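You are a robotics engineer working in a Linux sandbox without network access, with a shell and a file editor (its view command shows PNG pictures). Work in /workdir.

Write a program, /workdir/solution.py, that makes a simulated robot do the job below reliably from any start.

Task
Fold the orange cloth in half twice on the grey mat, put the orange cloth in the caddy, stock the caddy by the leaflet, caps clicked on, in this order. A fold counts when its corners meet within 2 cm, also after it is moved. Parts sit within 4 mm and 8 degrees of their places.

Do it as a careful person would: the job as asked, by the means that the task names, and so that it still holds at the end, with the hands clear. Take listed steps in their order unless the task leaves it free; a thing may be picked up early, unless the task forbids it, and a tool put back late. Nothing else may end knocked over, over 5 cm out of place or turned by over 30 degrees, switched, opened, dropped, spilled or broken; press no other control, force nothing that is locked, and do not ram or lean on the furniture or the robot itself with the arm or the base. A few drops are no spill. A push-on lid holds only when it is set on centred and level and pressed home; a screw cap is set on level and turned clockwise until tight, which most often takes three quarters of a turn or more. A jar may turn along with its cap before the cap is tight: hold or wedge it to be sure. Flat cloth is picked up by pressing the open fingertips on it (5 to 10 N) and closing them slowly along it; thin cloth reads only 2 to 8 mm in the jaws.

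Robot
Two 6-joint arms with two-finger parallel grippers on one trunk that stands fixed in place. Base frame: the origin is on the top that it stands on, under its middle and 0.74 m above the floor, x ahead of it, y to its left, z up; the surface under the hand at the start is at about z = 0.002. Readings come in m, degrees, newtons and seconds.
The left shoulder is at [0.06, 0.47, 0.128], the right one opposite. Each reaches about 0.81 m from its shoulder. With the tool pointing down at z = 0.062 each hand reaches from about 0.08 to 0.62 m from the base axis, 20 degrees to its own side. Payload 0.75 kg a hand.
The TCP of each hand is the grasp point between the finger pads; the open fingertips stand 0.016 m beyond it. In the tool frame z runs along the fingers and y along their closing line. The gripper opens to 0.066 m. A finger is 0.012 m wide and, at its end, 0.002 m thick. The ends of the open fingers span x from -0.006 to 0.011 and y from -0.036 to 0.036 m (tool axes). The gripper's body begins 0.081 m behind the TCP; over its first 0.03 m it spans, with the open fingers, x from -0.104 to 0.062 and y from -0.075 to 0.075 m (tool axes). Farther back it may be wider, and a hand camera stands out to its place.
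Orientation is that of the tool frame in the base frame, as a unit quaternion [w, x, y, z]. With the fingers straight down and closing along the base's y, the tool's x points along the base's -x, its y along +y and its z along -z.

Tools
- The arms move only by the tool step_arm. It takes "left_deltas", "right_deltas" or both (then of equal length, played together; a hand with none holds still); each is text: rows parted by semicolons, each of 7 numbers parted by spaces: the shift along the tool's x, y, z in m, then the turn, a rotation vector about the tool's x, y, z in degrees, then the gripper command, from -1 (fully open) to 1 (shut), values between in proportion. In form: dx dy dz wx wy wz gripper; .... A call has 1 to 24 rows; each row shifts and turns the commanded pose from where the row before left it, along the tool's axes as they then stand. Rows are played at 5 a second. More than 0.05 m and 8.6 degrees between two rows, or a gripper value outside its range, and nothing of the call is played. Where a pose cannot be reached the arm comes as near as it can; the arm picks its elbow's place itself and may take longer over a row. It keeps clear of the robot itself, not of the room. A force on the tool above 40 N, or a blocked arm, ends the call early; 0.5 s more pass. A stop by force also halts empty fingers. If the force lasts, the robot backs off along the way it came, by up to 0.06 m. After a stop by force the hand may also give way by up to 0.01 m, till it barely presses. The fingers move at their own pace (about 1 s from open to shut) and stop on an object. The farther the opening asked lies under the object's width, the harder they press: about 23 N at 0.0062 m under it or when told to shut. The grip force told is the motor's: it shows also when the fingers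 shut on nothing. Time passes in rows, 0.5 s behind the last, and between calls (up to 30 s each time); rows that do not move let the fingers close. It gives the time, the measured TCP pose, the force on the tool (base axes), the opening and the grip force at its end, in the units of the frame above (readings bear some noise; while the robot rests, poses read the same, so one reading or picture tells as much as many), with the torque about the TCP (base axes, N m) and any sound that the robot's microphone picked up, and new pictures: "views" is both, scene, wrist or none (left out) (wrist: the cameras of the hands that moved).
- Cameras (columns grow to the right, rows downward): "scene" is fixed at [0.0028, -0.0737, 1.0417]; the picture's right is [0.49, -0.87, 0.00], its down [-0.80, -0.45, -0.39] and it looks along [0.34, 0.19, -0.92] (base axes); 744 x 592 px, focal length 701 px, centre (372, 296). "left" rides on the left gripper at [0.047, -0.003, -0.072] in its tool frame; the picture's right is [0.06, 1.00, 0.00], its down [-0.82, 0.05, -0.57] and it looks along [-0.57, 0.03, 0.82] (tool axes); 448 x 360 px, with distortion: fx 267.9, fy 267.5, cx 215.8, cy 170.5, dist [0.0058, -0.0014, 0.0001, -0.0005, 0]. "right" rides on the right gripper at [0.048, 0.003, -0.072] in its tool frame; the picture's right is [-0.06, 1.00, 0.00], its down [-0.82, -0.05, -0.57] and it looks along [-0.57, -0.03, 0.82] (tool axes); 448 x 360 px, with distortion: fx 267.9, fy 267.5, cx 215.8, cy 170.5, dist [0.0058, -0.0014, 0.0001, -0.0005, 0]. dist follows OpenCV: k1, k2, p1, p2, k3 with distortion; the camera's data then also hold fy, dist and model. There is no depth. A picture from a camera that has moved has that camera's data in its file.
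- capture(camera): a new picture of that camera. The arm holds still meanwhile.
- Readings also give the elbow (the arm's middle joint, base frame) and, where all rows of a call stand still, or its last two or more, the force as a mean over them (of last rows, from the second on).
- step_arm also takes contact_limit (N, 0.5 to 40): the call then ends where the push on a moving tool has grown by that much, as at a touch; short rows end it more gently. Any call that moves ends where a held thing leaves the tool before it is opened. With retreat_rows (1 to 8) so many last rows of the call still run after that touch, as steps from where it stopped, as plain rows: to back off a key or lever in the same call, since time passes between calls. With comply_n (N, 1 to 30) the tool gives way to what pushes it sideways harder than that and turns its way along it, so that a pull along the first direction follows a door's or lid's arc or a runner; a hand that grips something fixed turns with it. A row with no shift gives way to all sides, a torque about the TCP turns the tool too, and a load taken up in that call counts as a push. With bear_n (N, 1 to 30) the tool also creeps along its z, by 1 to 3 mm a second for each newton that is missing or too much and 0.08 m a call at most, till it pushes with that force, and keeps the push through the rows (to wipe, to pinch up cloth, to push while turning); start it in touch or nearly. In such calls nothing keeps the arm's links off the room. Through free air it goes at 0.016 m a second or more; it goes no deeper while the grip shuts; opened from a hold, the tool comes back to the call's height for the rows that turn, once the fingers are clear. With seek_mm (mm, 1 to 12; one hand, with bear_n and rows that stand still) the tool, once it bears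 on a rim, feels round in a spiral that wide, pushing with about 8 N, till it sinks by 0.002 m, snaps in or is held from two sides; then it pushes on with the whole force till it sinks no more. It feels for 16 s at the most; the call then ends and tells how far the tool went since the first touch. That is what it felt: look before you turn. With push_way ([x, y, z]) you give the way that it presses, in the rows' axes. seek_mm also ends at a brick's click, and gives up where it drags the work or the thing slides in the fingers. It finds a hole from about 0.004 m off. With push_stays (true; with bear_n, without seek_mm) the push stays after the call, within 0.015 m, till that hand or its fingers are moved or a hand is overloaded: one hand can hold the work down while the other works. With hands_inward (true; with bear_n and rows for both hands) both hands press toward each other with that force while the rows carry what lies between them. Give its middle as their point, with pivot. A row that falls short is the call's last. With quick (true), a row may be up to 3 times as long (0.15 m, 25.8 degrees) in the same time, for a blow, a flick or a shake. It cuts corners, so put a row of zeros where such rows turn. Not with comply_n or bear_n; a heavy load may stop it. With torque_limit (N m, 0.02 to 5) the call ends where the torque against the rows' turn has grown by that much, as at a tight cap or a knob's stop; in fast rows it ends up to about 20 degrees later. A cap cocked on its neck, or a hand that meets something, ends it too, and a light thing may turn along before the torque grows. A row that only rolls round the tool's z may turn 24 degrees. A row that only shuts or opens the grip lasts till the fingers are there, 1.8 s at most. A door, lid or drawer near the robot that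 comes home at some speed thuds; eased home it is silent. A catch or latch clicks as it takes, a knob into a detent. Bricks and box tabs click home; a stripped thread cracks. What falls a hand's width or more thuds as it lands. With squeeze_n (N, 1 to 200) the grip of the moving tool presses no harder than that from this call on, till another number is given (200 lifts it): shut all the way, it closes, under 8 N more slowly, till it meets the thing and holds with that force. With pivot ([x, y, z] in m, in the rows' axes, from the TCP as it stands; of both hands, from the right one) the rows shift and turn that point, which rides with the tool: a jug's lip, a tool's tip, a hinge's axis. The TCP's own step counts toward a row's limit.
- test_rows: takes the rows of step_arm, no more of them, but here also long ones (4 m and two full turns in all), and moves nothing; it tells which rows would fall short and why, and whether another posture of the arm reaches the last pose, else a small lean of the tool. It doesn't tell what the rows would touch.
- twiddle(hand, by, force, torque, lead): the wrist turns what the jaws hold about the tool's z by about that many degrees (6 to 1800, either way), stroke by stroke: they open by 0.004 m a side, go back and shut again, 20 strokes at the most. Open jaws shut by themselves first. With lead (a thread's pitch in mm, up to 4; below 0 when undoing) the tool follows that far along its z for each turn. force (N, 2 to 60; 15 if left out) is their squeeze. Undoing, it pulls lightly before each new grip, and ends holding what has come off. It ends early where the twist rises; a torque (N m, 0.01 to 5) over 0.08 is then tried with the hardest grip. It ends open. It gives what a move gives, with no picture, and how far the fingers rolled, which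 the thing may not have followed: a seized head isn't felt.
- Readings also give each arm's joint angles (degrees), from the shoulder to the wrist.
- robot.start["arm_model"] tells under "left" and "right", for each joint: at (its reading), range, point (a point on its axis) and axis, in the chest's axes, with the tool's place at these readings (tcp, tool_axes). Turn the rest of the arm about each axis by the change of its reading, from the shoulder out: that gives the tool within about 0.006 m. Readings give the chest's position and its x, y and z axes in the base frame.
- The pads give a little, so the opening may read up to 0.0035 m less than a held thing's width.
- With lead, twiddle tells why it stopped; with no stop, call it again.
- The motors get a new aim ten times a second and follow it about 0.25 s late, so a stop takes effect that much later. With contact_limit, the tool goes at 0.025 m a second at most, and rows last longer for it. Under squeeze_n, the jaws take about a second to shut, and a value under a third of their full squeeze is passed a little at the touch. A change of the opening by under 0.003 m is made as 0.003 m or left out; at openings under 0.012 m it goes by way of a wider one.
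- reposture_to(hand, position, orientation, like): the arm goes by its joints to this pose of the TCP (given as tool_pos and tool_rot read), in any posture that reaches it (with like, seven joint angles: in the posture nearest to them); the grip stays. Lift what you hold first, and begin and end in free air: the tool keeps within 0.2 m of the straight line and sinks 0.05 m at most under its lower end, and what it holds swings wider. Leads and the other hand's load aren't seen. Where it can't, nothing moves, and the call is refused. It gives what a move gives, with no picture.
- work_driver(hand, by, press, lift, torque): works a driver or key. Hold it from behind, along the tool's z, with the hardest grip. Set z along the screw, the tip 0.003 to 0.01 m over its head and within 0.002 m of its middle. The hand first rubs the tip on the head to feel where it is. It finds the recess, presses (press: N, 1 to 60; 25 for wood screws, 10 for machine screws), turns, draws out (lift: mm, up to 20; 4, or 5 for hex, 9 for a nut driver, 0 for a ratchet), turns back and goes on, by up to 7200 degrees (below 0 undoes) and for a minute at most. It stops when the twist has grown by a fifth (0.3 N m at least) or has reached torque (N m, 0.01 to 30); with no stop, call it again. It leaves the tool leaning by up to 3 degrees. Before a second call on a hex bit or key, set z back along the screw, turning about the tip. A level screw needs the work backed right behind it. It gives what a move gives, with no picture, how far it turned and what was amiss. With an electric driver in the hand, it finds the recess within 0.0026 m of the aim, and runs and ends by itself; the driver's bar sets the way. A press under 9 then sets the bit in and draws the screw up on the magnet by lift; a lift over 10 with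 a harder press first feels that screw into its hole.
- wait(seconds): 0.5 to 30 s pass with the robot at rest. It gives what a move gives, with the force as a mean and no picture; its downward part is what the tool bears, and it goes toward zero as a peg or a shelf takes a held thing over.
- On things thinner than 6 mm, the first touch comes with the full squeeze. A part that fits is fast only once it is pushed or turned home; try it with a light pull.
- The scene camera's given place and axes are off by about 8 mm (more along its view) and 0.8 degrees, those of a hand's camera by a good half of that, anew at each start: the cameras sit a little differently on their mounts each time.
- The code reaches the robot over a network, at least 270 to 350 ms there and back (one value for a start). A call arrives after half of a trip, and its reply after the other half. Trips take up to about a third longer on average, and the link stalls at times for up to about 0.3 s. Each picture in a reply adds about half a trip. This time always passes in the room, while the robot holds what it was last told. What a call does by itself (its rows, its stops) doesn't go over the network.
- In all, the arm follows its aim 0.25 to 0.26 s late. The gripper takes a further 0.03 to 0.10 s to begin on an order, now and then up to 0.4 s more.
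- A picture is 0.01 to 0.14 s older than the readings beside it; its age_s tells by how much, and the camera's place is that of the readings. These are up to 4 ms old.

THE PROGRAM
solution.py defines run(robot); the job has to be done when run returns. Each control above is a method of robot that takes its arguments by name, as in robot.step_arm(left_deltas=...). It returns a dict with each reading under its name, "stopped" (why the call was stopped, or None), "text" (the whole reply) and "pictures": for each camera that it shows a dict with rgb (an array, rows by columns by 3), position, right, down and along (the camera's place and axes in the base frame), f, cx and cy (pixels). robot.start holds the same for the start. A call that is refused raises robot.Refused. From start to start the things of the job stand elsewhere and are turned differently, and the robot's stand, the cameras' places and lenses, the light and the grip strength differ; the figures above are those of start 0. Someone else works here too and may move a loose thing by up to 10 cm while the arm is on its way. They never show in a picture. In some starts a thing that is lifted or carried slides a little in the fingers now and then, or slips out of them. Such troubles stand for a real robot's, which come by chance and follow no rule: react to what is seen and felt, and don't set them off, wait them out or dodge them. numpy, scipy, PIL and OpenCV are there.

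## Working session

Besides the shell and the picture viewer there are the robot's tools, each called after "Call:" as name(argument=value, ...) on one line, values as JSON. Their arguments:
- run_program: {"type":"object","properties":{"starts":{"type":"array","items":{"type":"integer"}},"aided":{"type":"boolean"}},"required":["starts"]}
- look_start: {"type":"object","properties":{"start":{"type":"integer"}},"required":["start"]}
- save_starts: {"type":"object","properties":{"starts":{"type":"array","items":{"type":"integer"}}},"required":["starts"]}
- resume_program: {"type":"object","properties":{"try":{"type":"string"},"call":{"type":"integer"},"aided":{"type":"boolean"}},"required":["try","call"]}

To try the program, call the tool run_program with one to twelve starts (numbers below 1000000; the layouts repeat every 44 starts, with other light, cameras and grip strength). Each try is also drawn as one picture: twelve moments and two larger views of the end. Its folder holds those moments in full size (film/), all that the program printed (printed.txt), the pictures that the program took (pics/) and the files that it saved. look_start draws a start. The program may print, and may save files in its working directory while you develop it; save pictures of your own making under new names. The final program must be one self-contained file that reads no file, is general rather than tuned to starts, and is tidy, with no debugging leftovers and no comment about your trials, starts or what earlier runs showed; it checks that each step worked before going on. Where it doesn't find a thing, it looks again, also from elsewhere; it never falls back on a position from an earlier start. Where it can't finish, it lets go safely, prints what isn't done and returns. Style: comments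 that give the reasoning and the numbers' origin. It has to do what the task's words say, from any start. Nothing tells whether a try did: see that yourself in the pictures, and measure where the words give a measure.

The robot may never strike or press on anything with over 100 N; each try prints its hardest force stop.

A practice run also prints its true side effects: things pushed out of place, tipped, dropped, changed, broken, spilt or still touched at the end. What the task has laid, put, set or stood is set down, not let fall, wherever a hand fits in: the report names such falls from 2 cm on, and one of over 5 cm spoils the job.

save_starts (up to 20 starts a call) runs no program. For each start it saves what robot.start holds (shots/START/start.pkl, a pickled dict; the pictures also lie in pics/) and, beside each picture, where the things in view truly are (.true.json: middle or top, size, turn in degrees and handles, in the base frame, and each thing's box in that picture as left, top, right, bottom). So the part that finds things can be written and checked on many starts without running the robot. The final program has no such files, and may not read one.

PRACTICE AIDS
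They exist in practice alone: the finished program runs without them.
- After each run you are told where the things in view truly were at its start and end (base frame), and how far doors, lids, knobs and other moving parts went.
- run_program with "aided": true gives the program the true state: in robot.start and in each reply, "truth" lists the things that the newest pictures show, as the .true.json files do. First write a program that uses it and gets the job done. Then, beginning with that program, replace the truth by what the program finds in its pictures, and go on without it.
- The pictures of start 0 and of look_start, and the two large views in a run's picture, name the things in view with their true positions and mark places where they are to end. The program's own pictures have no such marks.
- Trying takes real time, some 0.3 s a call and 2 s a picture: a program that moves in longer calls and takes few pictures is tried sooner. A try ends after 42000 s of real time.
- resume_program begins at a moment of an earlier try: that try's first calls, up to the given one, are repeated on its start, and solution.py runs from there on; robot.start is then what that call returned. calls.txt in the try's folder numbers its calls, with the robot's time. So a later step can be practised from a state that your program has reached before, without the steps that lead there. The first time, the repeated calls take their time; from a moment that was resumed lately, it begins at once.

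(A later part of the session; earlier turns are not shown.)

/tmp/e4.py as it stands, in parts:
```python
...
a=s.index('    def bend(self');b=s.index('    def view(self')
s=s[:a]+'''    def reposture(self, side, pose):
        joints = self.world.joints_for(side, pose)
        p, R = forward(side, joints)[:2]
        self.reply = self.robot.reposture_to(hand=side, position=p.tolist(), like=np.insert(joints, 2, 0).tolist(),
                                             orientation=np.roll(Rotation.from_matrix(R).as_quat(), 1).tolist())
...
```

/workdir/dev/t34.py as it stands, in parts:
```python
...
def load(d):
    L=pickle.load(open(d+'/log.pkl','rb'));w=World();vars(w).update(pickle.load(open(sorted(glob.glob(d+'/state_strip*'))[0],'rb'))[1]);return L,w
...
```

```bash
cd /workdir; grep -h "RESULT" runs/177_start{150,162,159}/dbg.txt | cut -c1-70; echo == 159; awk '/^## pot/{f=1} f{print}' runs/177_start159/dbg.txt | grep -v "^see" | tail -n 26 | tr -s ' ' | cut -c1-150; echo == 160; awk '/^sheet tray/{f=1} f{print}' runs/177_start160/dbg.txt | grep -v "^[ 0-9]" | head -14 | cut -c1-200; grep -h "^found" runs/177_start160/dbg.txt | head -1; cat > /tmp/v.py <<'EOF'
import pickle,cv2,numpy as np
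ims=[]
for s in(150,162,159):
    L=pickle.load(open('runs/177_start%d/log.pkl'%s,'rb'))
    k=[i for i,(t,r) in enumerate(L) if r.get('_call',('',))[0]=='capture' and 'left' in r.get('pictures',{}) and t in(('tube','black cap') if s!=159 else('pot','lid'))]
    for i in k[-2:]:
        im=np.ascontiguousarray(cv2.imdecode(L[i][1]['pictures']['left']['png'],1)[...,::-1]);cv2.putText(im,'%d %d %s'%(s,i,L[i][0]),(3,20),0,.6,(0,255,255),2);ims.append(im)
        print(s,i,[(t['name'][:8],t['centre'],t.get('tilt')) for t in L[i][1]['truth'] if 'tube' in t['name'] or 'pot' in t['name']])
cv2.imwrite('dev/v/a.png',np.vstack([np.hstack(ims[0::2]),np.hstack(ims[1::2])]))
EOF
python /tmp/v.py
```

```text
## RESULT bottle [-1.1  0.4  2. ] 0 caddy [0.391, 0.171] 2.0
## RESULT blue cap [-0.1  0.4  2. ] 0 caddy [0.391, 0.171] 2.0
## RESULT blower [1.  1.6 2. ] 0 caddy [0.391, 0.171] 2.0
## RESULT tube [0.  0.9 2. ] 0 caddy [0.391, 0.171] 2.0
## RESULT black cap [-27.9 -53.1 -33. ] 86 caddy [0.391, 0.171] 2.0
## RESULT pot [2.  0.4 2. ] 0 caddy [0.391, 0.171] 2.0
## RESULT lid [ 2.  -0.6  2. ] 0 caddy [0.391, 0.171] 2.0
## RESULT bottle [1.4 0.6 2. ] 0 caddy [0.372, 0.11] -10.0
## RESULT blue cap [0.3 1.4 2. ] 0 caddy [0.372, 0.11] -10.0
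## RESULT blower [2.2 0.6 2. ] 0 caddy [0.372, 0.11] -10.0
## RESULT tube [ 2.1 -0.1  2. ] 0 caddy [0.372, 0.11] -10.0
## RESULT black cap [ -5.5 -83.7 -72. ] 92 caddy [0.372, 0.11] -10.0
## RESULT pot [2.5 1.3 2. ] 0 caddy [0.372, 0.11] -10.0
## RESULT lid [ 0.7 -0.   2. ] 0 caddy [0.373, 0.11] -10.0
## RESULT bottle [-0.8 -2.   0. ] 0 caddy [0.415, 0.15] -90.0
## RESULT blue cap [-0.8 -2.   0. ] 0 caddy [0.415, 0.15] -90.0
## RESULT blower [-0.8 -2.   0. ] 0 caddy [0.415, 0.15] -90.0
## RESULT tube [-0.8 -1.   0. ] 0 caddy [0.415, 0.15] -90.0
## RESULT black cap [ 0.2  0.  -0. ] 0 caddy [0.415, 0.15] -90.0
## RESULT pot [1.3 1.  0. ] 0 caddy [0.414, 0.151] -90.0
## RESULT lid [-15.8  19.  -10. ] 48 caddy [0.414, 0.151] -90.0
== 159
396 954 l n1 [0.4348 0.2969 0.0029] e [ 0.2 0.9 -1. 0.3 -0.1 0.4] F [-1.3, 0.9, 4.6] op 0.0344 25.7 {'squeeze_n': 200} 
grip lid 0.0344 25.7 [ 1.4 0. 18.9]
true [-1.8 -0.4 -0. ] 0 
397 958 l n17 [0.3144 0.08 0.1763] e [-3.4 0.5 2.3 0.2 0. -0.2] F [-2.5, 4.4, -2.6] op 0.0344 26.7 
caddy [ 0.6 0.1 -0.4] [[15, 15], [0, 0]]
398 960 l n6 [0.3205 0.0793 0.0698] e [ 2.5 -0.9 -0.9 -0.4 -0.3 -0. ] F [-0.7, 0.1, 2.3] op 0.0344 26.2 
caddy [-0.4 0. 0.1] [[5, 5], [0, 0]]
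399 962 l n2 [0.3172 0.0793 0.062 ] e [-0.7 -1. 0.3 0. 0.1 0.5] F [1.2, -1.3, 1.9] op 0.0344 25.9 
400 963 l n2 [0.3188 0.0808 0.0555] e [ 0.9 0.5 -0.2 0.1 -0.1 -0.3] F [0.1, -1.3, 2.4] op 0.034 26.9 
401 964 l n2 [0.3181 0.0813 0.0529] e [ 0.2 1. -0.6 0. 0.1 0.1] F [0.0, -0.8, 2.0] op 0.034 25.9 
402 966 l n3 [0.3182 0.0798 0.0497] e [ 0.3 -0.4 1. -0.2 -0. 0.2] F [0.4, -0.3, 1.9] op 0.034 26.0 
at [-0.5 0.2 5. ] 1.9 2
403 967 l n3 [0.3182 0.0801 0.0451] e [ 0.3 -0.2 0.5 -0. -0. 0.2] F [1.4, -1.2, 1.4] op 0.034 25.5 
at [-0.3 0.2 0.5] 1.4 2
404 969 l n3 [0.3179 0.0803 0.0448] e [ 1.8 -2.8 8. -1. -0.8 0.2] F [0.9, -1.9, 10.1] op 0.034 26.2 
at 8 [0. 0. 0.1] 10.1 2
405 970 l n3 [0.3175 0.0802 0.0436] e [ 2.6 -4.8 12.3 -1.6 -1.2 0.1] F [0.1, 0.5, 14.6] op 0.034 25.7 ['heard: snap']
at 13 [ 0. -0.4 -1.1] 14.6 3
406 972 l n3 [0.3176 0.0801 0.0444] e [ 0. -0.1 0.8 0.1 -0.1 0. ] F [2.5, -3.2, -2.2] op 0.034 26.0 
407 973 l n2 [0.3184 0.0802 0.0448] e [ 0.8 0.1 0.4 0. -0.3 0.3] F [1.8, -2.2, -2.9] op 0.0462 0.0 
408 975 l n3 [0.317 0.0809 0.0735] e [-1.4 0.6 -2.8 0.4 0.4 -0.3] F [0.5, -0.5, -3.9] op 0.0462 0.0 
## RESULT lid [-15.8 19. -10. ] 48 caddy [0.414, 0.151] -90.0
410 976 l n2 [0.317 0.0803 0.0751] e [-0. -0.5 1.7 -0.4 -0.1 -0.2] F [2.7, -4.1, -1.5] op 0.0581 0.0 
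410 976 r n2 [ 0.2798 -0.439 0.2554] e [0. 0. 0. 0. 0. 0.] F [0.0, 0.6, -0.1] op 0.0659 0.0 
411 980 l n15 [0.2988 0.358 0.2523] e [ 1. -2.8 -1.7 -0.2 0.1 -0. ] F [3.4, -3.0, 2.5] op 0.0581 0.0 
411 980 r n15 [ 0.2784 -0.4414 0.2544] e [ 0.5 -0.6 0.4 0. -0.1 0.2] F [4.2, 1.2, 3.0] op 0.0659 0.1 
== 160
sheet tray 0.261 [141, 141, 142, 141] [2, 2, 3, 6] MIS 9 unseen 0 fur 0
saved tray 215 568.1
beyond [-0.0009 -0.0085]
caddy [-0.9  0.3 -0. ] [[345, 365], [422, 426]]
found {'blower': [221, 181], 'tube': [444, 401], 'pot': [143, 133], 'blue cap': [386, 372], 'lid': [112, 269], 'black cap': [157, 360], 'bottle': [80, 111]}
## bottle
saved prebottle 230 628.3
## LOST bottle pick None
{'name': 'white spray bottle', 'centre': [0.082, 0.113, 0.048], 'size': [0.032, 0.032, 0.096], 'yaw': -115.0, 'tilt': 0, 'foot_top_z': [0.0, 0.096]}
caddy [-0.1  0.1  0. ] [[347, 366], [432, 433]]
found {'blower': [221, 181], 'tube': [444, 401], 'pot': [143, 133], 'blue cap': [386, 372], 'bottle': [80, 112], 'lid': [113, 269], 'black cap': [157, 360]}
## LOST bottle pick None
{'name': 'white spray bottle', 'centre': [0.082, 0.113, 0.048], 'size': [0.032, 0.032, 0.096], 'yaw': -115.0, 'tilt': 0, 'foot_top_z': [0.0, 0.096]}
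caddy [ 0.  0. -0.] [[350, 367], [421, 428]]
found {'blower': [221, 181], 'tube': [444, 402], 'pot': [143, 133], 'blue cap': [386, 373], 'bottle': [79, 111], 'lid': [111, 270], 'black cap': [157, 361]}
150 275 [('yellow s', [0.423, 0.079, 0.044], 0), ('green pu', [0.119, 0.102, 0.022], 0), ('black tu', [0.425, 0.337, 0.009], 0), ('green po', [0.415, 0.394, 0.008], 0)]
150 302 [('yellow s', [0.422, 0.053, 0.05], 86), ('green pu', [0.119, 0.102, 0.022], 0), ('black tu', [0.397, 0.024, 0.053], 86), ('green po', [0.415, 0.394, 0.008], 0)]
162 302 [('yellow s', [0.386, 0.012, 0.045], 0), ('green pu', [0.136, 0.215, 0.022], 0), ('black tu', [0.44, 0.327, 0.009], 0), ('green po', [0.132, -0.082, 0.008], 0)]
162 336 [('yellow s', [0.357, -0.106, 0.017], 93), ('green pu', [0.136, 0.215, 0.022], 0), ('black tu', [0.364, -0.069, 0.015], 92), ('green po', [0.132, -0.082, 0.008], 0)]
159 391 [('yellow s', [0.32, 0.122, 0.043], 0), ('green pu', [0.321, 0.079, 0.026], 0), ('black tu', [0.32, 0.122, 0.081], 0), ('green po', [0.438, 0.297, 0.008], 0)]
159 409 [('yellow s', [0.32, 0.122, 0.043], 0), ('green pu', [0.326, 0.086, 0.036], 48), ('black tu', [0.32, 0.122, 0.081], 0), ('green po', [0.339, 0.096, 0.05], 48)]
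```

View /workdir/dev/v/a.png

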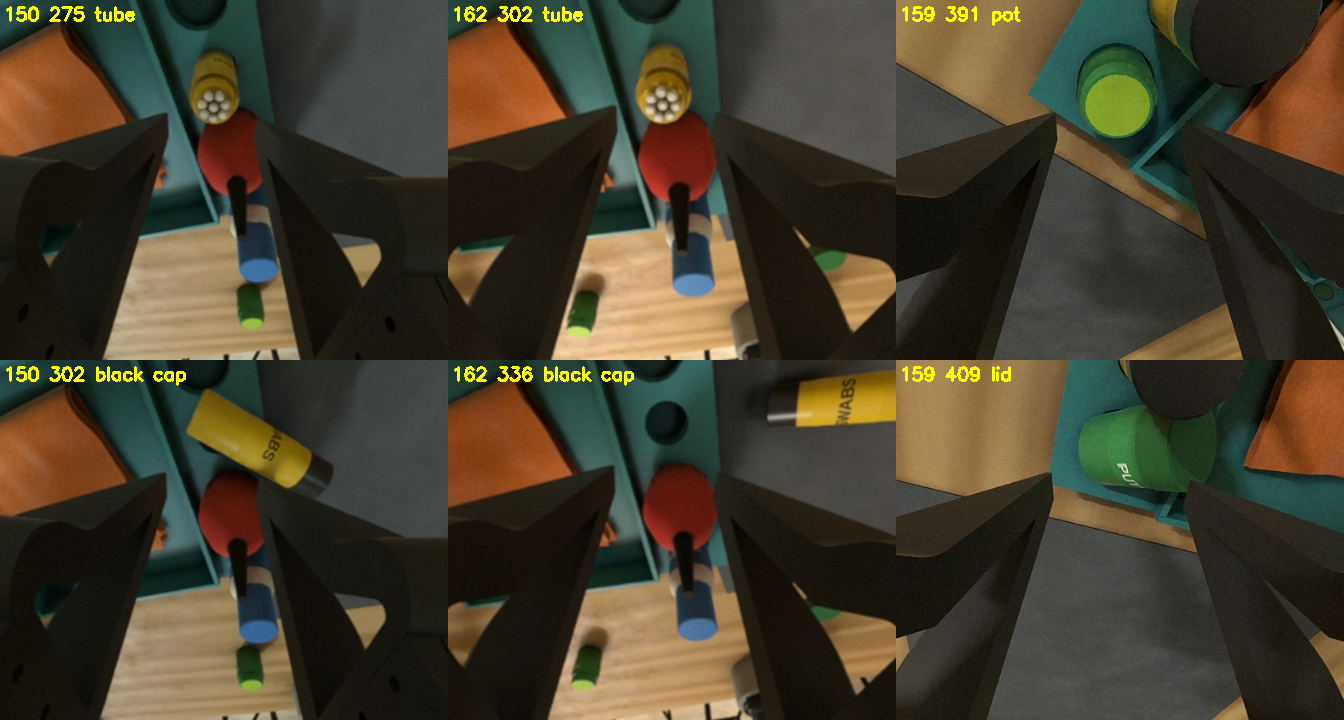

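```bash
cd /workdir; wc -l src/*.py; cat src/h_stock.py
```

```text
   174 src/a_kin.py
   487 src/b_view.py
   229 src/c_arm.py
   194 src/d_room.py
   269 src/e_find.py
   179 src/f_sheet.py
   222 src/g_cloth.py
   504 src/g_fold.py
   489 src/h_stock.py
    27 src/i_run.py
  2774 total
# ---------------------------------------------------------------------------------------------
# Stocking the caddy
# ---------------------------------------------------------------------------------------------

HAND = "left"       # the parts and the caddy stand on its side
# The leaflet's steps after the cloth: (part, socket, what it goes on, its foot's height on that).
LEAFLET = (("bottle", 0, None, 0), ("blue cap", 0, "bottle", 0.072), ("blower", 1, None, 0),
           ("tube", 2, None, 0), ("black cap", 2, "tube", 0.068),
           ("pot", 3, None, 0), ("lid", 3, "pot", 0.036))
PADS = np.array([0.0, 0.0, 0.009])    # where the pads meet a part, in the tool frame


class Mishap(Exception):
    """The hand has lost its part or has met something."""


def left_view(arms, room, load=None):
    """The hand's picture, with a note of where parts cover it."""
    view = arms.view(HAND)
    view.covered = covers(view, room, room.feet)
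    if load:
        view.covered |= load.part.cover(view, load.pose(view.tool))
    view.covered = grow(view.covered, 3)
    return view


def left_views(arms, room, poses, load=None):
    views = []
    for pose in poses:
        travel(arms, {HAND: pose}, look=True)
        views.append(left_view(arms, room, load))
    return views


def note_parts(room, views, names):
    """Find these parts anew, the striking ones first."""
    for name in names:
        room.feet.pop(name, None)
    for name in (name for name in PARTS if name in names):
        foot = find_part(room, name, views)
        if foot is not None:
            room.feet[name] = foot


def find_loose(arms, room, views):
    """Find all loose parts in these views; for what stays missing, look from other sides."""
    loose = [name for name in PARTS if name not in room.stocked]
    note_parts(room, views, loose)
    missing = [name for name in loose if name not in room.feet]
    if missing:
        views = views + left_views(arms, room, ELSEWHERE)
        note_parts(room, views, missing)
    dbg("found", {n: (f[:2] * 1e3).round().astype(int).tolist() for n, f in room.feet.items()})  #DBG
    return views


def look_round(arms, room):
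    arms.jaws[HAND] = FULL_OPENING
    return find_loose(arms, room, seek_caddy(arms, room))


def seek_caddy(arms, room, load=None):
    views = []
    for poses in ([pair[HAND] for pair in SURVEY], ELSEWHERE):
        views += left_views(arms, room, poses, load)
        if caddy_in_place(room.world, views) or find_caddy(room.world, views):
            return views
    raise Trouble("the caddy was not found")


def best_yaw(room, tip, opening, skip, wanted=0):
    """The turn of the upright hand that leaves it most room, as far as that matters."""
    outward = heading(tip - SHOULDER[HAND])

    def cost(turn):
        poses = [tip_pose(at_height(tip, z), (outward + turn, 0, 0)) for z in (tip[2], SAFE_Z)]
        return (abs(turn - wanted) / 20 + 3000 * max(0, 0.02 - room.clearance(poses[0], opening, skip))
                + max(strain(HAND, pose) for pose in poses))
    return outward + min(range(-150, 151, 10), key=cost)


def holds(arms, part):
    # The pads give by up to 0.0035 and the rubber bulb by some more.
    return arms.opening(HAND) > 2 * part.radius - 0.009


class Load:
    """A part in the fingers. own is its pose in the tool frame, with x toward the camera."""

    def __init__(self, arms, name, foot):
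        self.arms, self.name, self.part, self.origin = arms, name, PARTS[name], foot
        p, R = arms.pose(HAND)
        self.own = R.T @ (foot - p) * [1, 0, 1], np.diag([1.0, -1.0, -1.0])
        self.grasped = self.own[0][0]

    def check(self):
        if not holds(self.arms, self.part):
            raise Mishap

    def pose(self, tool):
        return tool[0] + tool[1] @ self.own[0], tool[1] @ self.own[1]

    def height_over(self, place):
        return self.pose(self.arms.pose(HAND))[0][2] - place[2]

    def mend(self, tool, foot):
        """Take up where the foot was seen. The grasp explains 2 mm; for more it has swung on the pads."""
        own = (foot - tool[0]) @ tool[1]
        swing = own[0] - np.clip(own[0], self.grasped - 0.002, self.grasped + 0.002)
        self.own = own, rot_y(np.degrees(swing / (own - PADS)[2])) @ np.diag([1.0, -1.0, -1.0])

    def tool_for(self, foot, yaw):
        """The tool pose that has the part upright with its foot here."""
        R = tool_rot(yaw)
        R = rot(np.degrees(np.cross(R @ self.own[1][:, 2], UP))) @ R
        return foot - R @ self.own[0], R


def descend(arms, pose, heights):
    """Down to the pose by stages. Each mends the last one's miss without turning a joint back."""
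    return all(arms.move(HAND, (pose[0] + UP * h, pose[1]), step=0.012, rest=1) for h in heights)


def confirm(room, name, view):
    """The foot of a part as this view has it, if it stands about where it is expected, or None."""
    part, free, expected = PARTS[name], [unhidden(view, room, name)], room.parts()[name]
    pose = part.fit([view], upright(expected), STANDING, free)
    dbg("see", name, ((pose[0] - expected) * 1e3).round(1), np.round(part.likeness([view], pose, free)[0], 2)); dbg_part(view, [(name, pose)], "over " + name)  #DBG
    if part.likeness([view], pose, free)[0] > 0.4:
        return at_height(pose[0], expected[2])
    room.misses.append((name, expected))
    return None


def pick_up(arms, room, name):
    """Take hold of a standing part from above. Gives its Load, or None if it has to be sought."""
    part = PARTS[name]
    opening = min(2 * part.radius + 0.018, FULL_OPENING)

    def over(height, back=0.0):
        return tip_pose(room.feet[name] - toward(yaw) * back + UP * height, (yaw, 0, 0))

    # Things get moved, so it and the tall parts round it are looked at before the hand goes down.
    yaw = best_yaw(room, room.feet[name] + UP * part.grip, opening, (name,))
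    arms.jaws[HAND] = FULL_OPENING
    view, = left_views(arms, room, [over(0.18, 0.04)])
    for other in ("blower", "tube", "pot", "bottle"):
        found = find_part(room, other, [view]) if other in room.feet else None
        if found is not None and norm(found - room.feet[other]) > 0.015:
            return None
    found = confirm(room, name, view)
    if found is None:
        return None
    room.feet[name], arms.jaws[HAND] = found, opening
    if not arms.move(HAND, over(0.15), over(part.height + 0.012), look=True):
        return None
    found = confirm(room, name, arms.view(HAND))
    if found is None:
        return None
    room.feet[name] = found
    if not descend(arms, over(part.grip), (0.008, 0)):
        if "robot's body" in arms.reply["text"]:    # only a leaning hand fits in there
            arms.move(HAND, over(part.height + 0.012))
            stand_up(arms, room, name, upright(room.feet.pop(name)))
        return None
    arms.set_jaws({HAND: 0}, look=True, squeeze_n=part.squeeze)
    load = Load(arms, name, found)
    dbg("grip", name, arms.opening(HAND), arms.reply["left_grasp_force"], (load.own[0] * 1e3).round(1)); dbg_held(arms, load)  #DBG
    if not holds(arms, part):
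        arms.set_jaws({HAND: opening})
        room.misses.append((name, found))
        return None
    del room.feet[name]
    return load


def arc_middle(view, centre, radius, image):
    """The middle of a level circle, from the falling edge along its side toward the camera, or None."""
    outward = np.array([toward(heading(view.at - centre) + a) for a in range(-64, 65, 8)])
    for span in (7, 4, 3):
        points = centre + radius * outward
        i, found, _ = view.find_edges(points, np.cross(UP, outward), outward, image, span, 0.25)
        if len(i) < 11:
            return None
        beyond = norm(view.on_plane(found, centre[2]) - centre) - radius
        fit = least_squares(lambda shift: outward[i, :2] @ shift - beyond, [0, 0], loss="cauchy", f_scale=3e-4)
        centre = centre + [*fit.x, 0]
    return centre


def take_aim(arms, room, load, own, rim, skip, turn):
    """Bring a part over its place. Gives that place as the arm has to aim at it and the hand's yaw."""
    world, part = room.world, load.part
    for _ in range(3):
        yaw = best_yaw(room, world.point("caddy", own) + UP * (part.grip + 0.008), 2 * part.radius + 0.01, skip, turn)
        p, R = load.tool_for(world.point("caddy", own), yaw)
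        view, = left_views(arms, room, [(at_height(p, SAFE_Z), R)], load)
        load.check()
        if caddy_in_place(world, [view]):
            break
        seek_caddy(arms, room, load)
    else:
        raise Trouble("the caddy does not stay in its place")
    p, R = load.tool_for(world.point("caddy", own), yaw)
    arms.move(HAND, (at_height(p, SAFE_Z), R), (p + UP * (rim + 0.018), R), look=True)
    load.check()
    view = left_view(arms, room, load)
    caddy_in_place(world, [view], CLOSE)
    return view.for_arm(world.point("caddy", own)), yaw


def feel_about(arms, load, aim, yaw, count, pitch):
    """Tool poses for so many tries round the aim, each with the part lifted clear over it first.

    The play of a fit is finer than the arm's aim. The tries follow a sunflower's spiral.
    """
    for k in range(count):
        p, R = load.tool_for(aim + pitch * np.sqrt(k) * toward(137.5 * k), yaw)
        height = load.height_over(aim)
        if k:
            arms.push(HAND, shifted(arms, HAND, UP * 0.005), rows=2)
        arms.move(HAND, (p + UP * (height + (0.003 if k else -0.002)), R), rest=1)
        load.check()
        yield p, R


def sink(arms, load, aim, pose, heights):
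    """Lower a part by stages for as long as it follows, so that it meets a rim with a few N only."""
    for height in heights:
        way = load.height_over(aim) - height
        if way > 0.002:
            arms.push(HAND, (pose[0] + UP * height, pose[1]), rows=2 + int(way / 0.006))
            dbg_at(arms, load, aim)  #DBG
        if load.height_over(aim) > height + 0.0025:
            return False
    return True


def set_in(arms, room, load, socket, aim, yaw, pitch):
    """One try at lowering a part into its socket, which leaves it half a mm of play all round."""
    # Held a little away from the camera, the foot leaves a dark gap to the socket's rim that shows where both are.
    for back in (0.002, 0.005):
        p, R = load.tool_for(aim + toward(yaw) * back, yaw)
        arms.move(HAND, (p + UP * (SOCKET_DEPTH + 0.012), R), (p + UP * (SOCKET_DEPTH + 0.006), R), step=0.006, look=True)
        load.check()
        view = arms.view(HAND)
        mouth, foot = room.world.point("caddy", SOCKETS[socket]), load.pose(view.tool)[0]
        level = np.exp(view.light)
        level /= np.median(level[view.teal()])
        seen = arc_middle(view, mouth, SOCKET_RADII[socket], -level), arc_middle(view, foot, load.part.profile[0, 1], level)
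        dbg("gap", [None if a is None else ((a - b) @ R * 1e3)[:2].round(1).tolist() for a, b in zip(seen, (mouth, foot))]); dbg_held(arms, load, SOCKETS[socket])  #DBG
        if all(middle is not None for middle in seen):
            aim = view.for_arm(seen[0] - UP * SOCKET_DEPTH)
            load.mend(view.tool, seen[1])
            break
    for p, R in feel_about(arms, load, aim, yaw, 5, pitch):
        if sink(arms, load, aim, (p, R), SOCKET_DEPTH - np.array([0.003, 0.007])):
            arms.push(HAND, (p, R), 3)
            dbg_at(arms, load, aim, 3)  #DBG
            # A part that has slid down between the fingers meets the floor that much sooner.
            if load.height_over(aim) < 0.008:
                return True
    return False


def press_top(arms, load, aim, yaw):
    """Let go of a cap that sits on its neck and press on its top. If it doesn't snap, take hold of it again."""
    def over(height):
        return tip_pose(aim + UP * height, (yaw, 0, 0))

    part, snaps, loose = load.part, arms.snaps, 2 * load.part.radius + 0.012
    arms.push(HAND, arms.pose(HAND), rows=2)
    arms.set_jaws({HAND: loose}, rows=2)
    arms.move(HAND, over(part.height + 0.015), step=0.008, rest=1)
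    arms.set_jaws({HAND: part.radius}, rows=3)
    arms.push(HAND, over(part.height), 4)
    height = arms.tip(HAND)[2] - aim[2]
    for force in (12, 19, 25, 30, 34):
        if arms.snaps == snaps:
            arms.push(HAND, over(height), force, 2)
            dbg("top", force, ((arms.tip(HAND) - aim) * 1e3 - UP * part.height * 1e3).round(1), arms.reply["left_contact_force"][2], arms.snaps)  #DBG
    arms.push(HAND, over(height + 0.006), rows=3)
    if arms.snaps == snaps:
        arms.set_jaws({HAND: loose}, rows=2)
        descend(arms, over(height - part.height + part.grip), (0.008, 0))
        arms.set_jaws({HAND: 0})
        load.own = Load(arms, load.name, aim + UP * (height - part.height)).own


def press_on(arms, load, aim, yaw, rim, pitch):
    """One try at pressing a cap home, which is heard as a snap."""
    descend(arms, load.tool_for(aim, yaw), (rim + 0.009, rim + 0.003))
    snaps = arms.snaps
    for k, (p, R) in enumerate(feel_about(arms, load, aim, yaw, 10, pitch)):
        # Half a mm off, a cap stops on the neck's bead, 4 to 9 mm high; much force there would twist it.
        # One that has slid in the fingers only seems to stop there, so a fair push is tried now and then.
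        if sink(arms, load, aim, (p, R), (max(rim - 0.005, 0.004), 0.004, 0)) or k % 3 == 2:
            for force in (8, 13, 18):
                if force > SOFT[0]: break  #DBG
                short = load.height_over(aim)
                if arms.snaps == snaps and short > -0.002:
                    arms.push(HAND, (p + UP * short, R), force, 2)
                    dbg_at(arms, load, aim, force)  #DBG
            # The fingers slide down a cap at about 17 N, and a stiff one takes 25.
            if arms.snaps == snaps and (load.height_over(aim) < 0.003 or k == 8):
                press_top(arms, load, aim, yaw)
        if arms.snaps > snaps:
            return True
    return False


def put_in(arms, room, load, socket, under, seat):
    """Set a part in its socket or press a cap on. Says whether it got home."""
    part = load.part
    own = SOCKETS[socket] + UP * (seat - SOCKET_DEPTH)
    rim = PARTS[under].height - seat if under else SOCKET_DEPTH
    for pitch, turn in ((0.0007, 0), (0.001, -50)):     # another posture has other errors
        aim, yaw = take_aim(arms, room, load, own, rim, (under,), turn)
        if under:
            home = press_on(arms, load, aim, yaw, rim, pitch)
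        else:
            home = set_in(arms, room, load, socket, aim, yaw, pitch)
        arms.push(HAND, arms.pose(HAND), rows=2)
        if home:
            arms.set_jaws({HAND: 2 * part.radius + 0.01}, rows=2)
            room.stocked[load.name] = own
        arms.move(HAND, shifted(arms, HAND, UP * (part.height - part.grip + 0.02)), step=0.012)
        if home:
            return True
    return False


def put_back(arms, room, load):
    """Stand a part where it came from. A new grasp mends whatever it did in the fingers."""
    part = load.part
    opening = min(2 * part.radius + 0.018, FULL_OPENING)
    p, R = load.tool_for(load.origin, best_yaw(room, load.origin + UP * part.grip, opening, ()))
    travel(arms, {HAND: (p + UP * 0.015, R)})
    sink(arms, load, load.origin, (p, R), (0.008, 0.003, -0.002))
    arms.set_jaws({HAND: opening}, rows=4)
    room.feet[load.name] = load.origin
    arms.move(HAND, shifted(arms, HAND, UP * (part.height - part.grip + 0.02)), step=0.012)


# The hand can't lie flat on the table, so it turns a part by leaning from one side to the other. At these
# leans its camera and its housing stay 0.01 over the top; by the last 4 degrees a part rights itself.
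TURN_LEANS = (48, -38)
HINGE = np.array([0.002, 0.0, 0.009])     # the point between the pads that it leans about


def hinged(point, yaw, lean):
    R = tool_rot(yaw, lean)
    return point - R @ HINGE, R


def turning_place(room, near):
    """A spot and a yaw where there is room to lean both ways with a part. It shows best on the wood."""
    hand = np.vstack([BODY_POINTS[::3], finger_points(FULL_OPENING)[::9]])

    def off_mat(spot):
        return (np.abs(room.world.own("mat", spot)[:2]) - MAT_HALF).max()

    def cost(choice):
        spot, yaw = choice
        poses = [hinged(spot + UP * 0.01, yaw, lean) for lean in np.linspace(*TURN_LEANS, 5)]
        leaps = np.abs(np.diff([inverse(HAND, *pose) for pose in poses], axis=0))
        if leaps.max() > 45 or not all(reachable(HAND, *pose, margin=12) for pose in poses):
            return np.inf
        clear = min(room.distance(p + hand @ R.T).min() for p, R in poses)
        roomy = min(clear, 0.04) + min(room.distance(spot[None])[0], 0.09)
        return 0.1 * norm(spot - near) + 0.2 * (off_mat(spot) < 0) - roomy if clear > 0.008 else np.inf

    spots = [np.array([x, y, 0]) for x in np.arange(0.02, 0.5, 0.04) for y in np.arange(-0.08, 0.6, 0.04)]
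    spots = [spot for spot in spots if room.on_table(spot) and room.on_table(spot + [0, 0.07, 0])
             and min(room.distance(spot[None])[0], abs(off_mat(spot))) > 0.035]
    choice = min(itertools.product(spots, range(0, 360, 30)), key=cost, default=None)
    if choice is None or cost(choice) == np.inf:
        raise Trouble("there is no room to stand a fallen part up")
    return choice


def stand_up(arms, room, name, pose):
    """Take a part to a roomy spot, and stand it up if it lies on its side or stands on its head. Gives that spot."""
    part, axis = PARTS[name], pose[1][:, 2]
    loose = min(2 * part.radius + 0.014, FULL_OPENING)
    on_end, on_side = max(part.middle, 0.009), part.radius      # heights of the grip
    if abs(axis[2]) < 0.7:
        heights, yaws = (on_side, on_end), (heading(-axis), heading(axis))
    else:
        heights, yaws = (on_end,) if axis[2] > 0 else (on_end, on_side, on_end), range(0, 360, 15)
    middle = at_height(pose[0] + axis * on_end, heights[0])

    def cost(angles):
        return (abs(angles[1]) / 2 + max(strain(HAND, hinged(middle + UP * h, *angles)) for h in (0, 0.05))
                + 3000 * max(0, 0.01 - room.clearance(hinged(middle, *angles), loose)))

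    yaw, lean = min(itertools.product(yaws, range(-30, 31, 10)), key=cost)
    if cost((yaw, lean)) > 150:
        raise Trouble(f"the {name} is where the hand can't take it")
    # Swinging the tips forward raises the end that points ahead.
    first, last = TURN_LEANS[::-1] if toward(yaw) @ axis > 0.5 else TURN_LEANS
    spot, spot_yaw = turning_place(room, at_height(middle, 0))
    dbg("stand", name, len(heights), int(yaw), lean, first, spot, spot_yaw)  #DBG

    def at(height, lean):
        return hinged(spot + UP * height, spot_yaw, lean)

    def expect(done):
        if not done:
            arms.set_jaws({HAND: loose}, rows=2)
            raise Mishap

    def grip():
        expect(arms.set_jaws({HAND: 0}, squeeze_n=part.squeeze) and holds(arms, part))

    def set_down(height, lean):
        expect(descend(arms, at(height + 0.002, lean), (0.008, 0)) and holds(arms, part))
        arms.set_jaws({HAND: loose}, rows=4)

    arms.jaws[HAND] = loose
    expect(travel(arms, {HAND: hinged(middle + UP * 0.045, yaw, lean)}))
    expect(arms.move(HAND, hinged(middle, yaw, lean), step=0.005, rest=1, contact_limit=20))
    grip()
    expect(travel(arms, {HAND: at(heights[0] + 0.03, lean)}))
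    set_down(heights[0], lean)
    for before, after in itertools.pairwise(heights):
        # The loosened fingers keep it from rolling away while they go round it.
        expect(arms.move(HAND, *(at(before + 0.001, angle) for angle in np.linspace(lean, first, 9)[1:]), rest=1))
        grip()
        clear = np.hypot(on_end, on_side) + 0.012
        expect(arms.move(HAND, *(at(clear, angle) for angle in np.linspace(first, last, 9)), step=0.012))
        set_down(after, last)
        lean = last
    arms.move(HAND, shifted(arms, HAND, UP * (part.height - on_end + 0.03)), step=0.012)
    return spot


def look_closely(arms, room, place, turn):
    """Views from up to four sides, with the fingertips over all that is tall."""
    arms.jaws[HAND] = FULL_OPENING
    poses = check_poses(HAND, place + UP * 0.015, turn + np.array([-135, -45, 45, 135]), (-10,) * 4, 0.18)
    return left_views(arms, room, poses or check_poses(HAND, place, (-20, 20), (15, 15), 0.18))


def recover(arms, room, name, views, near, turn):
    """Find a part that may have fallen near this place, and leave it standing on its foot."""
    part = PARTS[name]
    room.feet.pop(name, None)
    pose = find_fallen(room, name, views, near)[1]
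    place = pose and at_height(pose[0] + pose[1][:, 2] * part.middle, 0)
    for _ in range(3 if pose else 0):      # which end of a lying cap is open shows only once it stands
        score, pose = find_fallen(room, name, look_closely(arms, room, place, turn), place, [place])
        dbg("fallen", name, place, round(score, 2), pose and pose[1][:, 2], dbg_truth(SH[name]))  #DBG
        if score < 0.15 * room.trust(name, place):
            break
        if pose[1][2, 2] > 0.7:
            room.feet[name] = at_height(pose[0], 0)
            return
        place, views = stand_up(arms, room, name, pose), []
    note_parts(room, views, [name])


def stock(arms, room, name, place):
    dbg_tag(name); dbg_save("pre" + name.replace(" ", ""), arms, feet=room.feet, stocked=room.stocked)  #DBG
    near, may_have_fallen = room.world.point("caddy", SOCKETS[0]), False
    for attempt in range(6):
        load = None
        try:
            if attempt or name not in room.feet:
                views = look_round(arms, room)
            if may_have_fallen or attempt > 1:
                recover(arms, room, name, views, at_height(near, 0), 30 * (attempt % 3 - 1))
            if name not in room.feet:
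                continue
            load = pick_up(arms, room, name)
            if load and put_in(arms, room, load, *place):
                dbg_result(arms, room, name)  #DBG
                return
            if load:
                put_back(arms, room, load)
        except Mishap:
            pass
        except Exception:
            if load:
                put_back(arms, room, load)
            raise
        near, may_have_fallen = arms.tip(HAND), bool(load)
        dbg_lost(arms, name, load)  #DBG
    raise Trouble(f"the {name} is not in its place")
```

```bash
cd /workdir; cat src/i_run.py; cat dev/build.py; cat dev/x65.py
```

```text
# ---------------------------------------------------------------------------------------------
# The job
# ---------------------------------------------------------------------------------------------

def withdraw(arms):
    """Open both hands, which hold nothing aloft, and take them clear."""
    arms.set_jaws({side: max(0.026, min(arms.opening(side) + 0.012, FULL_OPENING)) for side in SHOULDER}, rows=2)
    travel(arms, PARKED)


def run(robot):
    arms = Arms(robot, World())
    room, to_do = Room(arms.world), ["cloth", *(step[0] for step in LEAFLET)]
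    try:
        views = survey(arms)
        dbg_save("survey", arms)  #DBG
        find_loose(arms, room, [view for view in views if view.side == HAND][:len(SURVEY)])
        fold_and_stow(arms, room)
        to_do.remove("cloth")
        look_round(arms, room)
        for name, *place in LEAFLET:
            stock(arms, room, name, place)
            to_do.remove(name)
    except Exception as reason:     # whatever it is, the hands still have to let go and get clear
        dbg(traceback.format_exc())  #DBG
        print(f"Not done: {', '.join(to_do)} ({reason}).")
    withdraw(arms)
"""build.py dev [experiment.py] | final | lib"""
import sys,glob,re
parts=[open(f).read().rstrip('\n')+'\n' for f in sorted(glob.glob('/workdir/src/*.py'))]
src='\n\n'.join(parts)
if sys.argv[1]=='final':
    src='\n'.join(l for l in src.split('\n') if not l.rstrip().endswith('#DBG'))
    assert 'dbg' not in src.lower()
    open('/workdir/solution.py','w').write(src)
else:
    src=src.replace('def run(robot):','def main(robot):')+'\n\n'+open('/workdir/dev/hook.py').read()
    open('/workdir/dev/lib.py','w').write(src)
    if sys.argv[1]=='dev':
        if len(sys.argv)>2:src+='\n\n'+open(sys.argv[2]).read()
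        src+='\n\ndef run(robot):\n    dev_run(robot, main)\n'
        open('/workdir/solution.py','w').write(src)
compile(src,'s','exec')
def main(robot):
    arms = Arms(robot, World());room=Room(arms.world);views = survey(arms);dbg_save("survey", arms)
    find_loose(arms, room, [view for view in views if view.side == HAND][:len(SURVEY)])
    if dbg_name().split('_')[-1] in('28','109'):
        SOFT[0]=8
        for name, *place in LEAFLET:stock(arms, room, name, place)
        return
    sheet = flatten(arms, room, itertools.count())
    sheet = carry_out(arms, room, sheet, fold_first, is_flat, lambda s:dbg('## OK' if is_strip(s) else '## STOP strip') or .45<s.area<.62);MORE[0]=1
    sheet = carry_out(arms, room, sheet, fold_second, is_strip, is_packet)
    MORE[0]=0
    carry_out(arms, room, sheet, stow, is_packet, lambda stowed: is_stowed(stowed, room.world))
```

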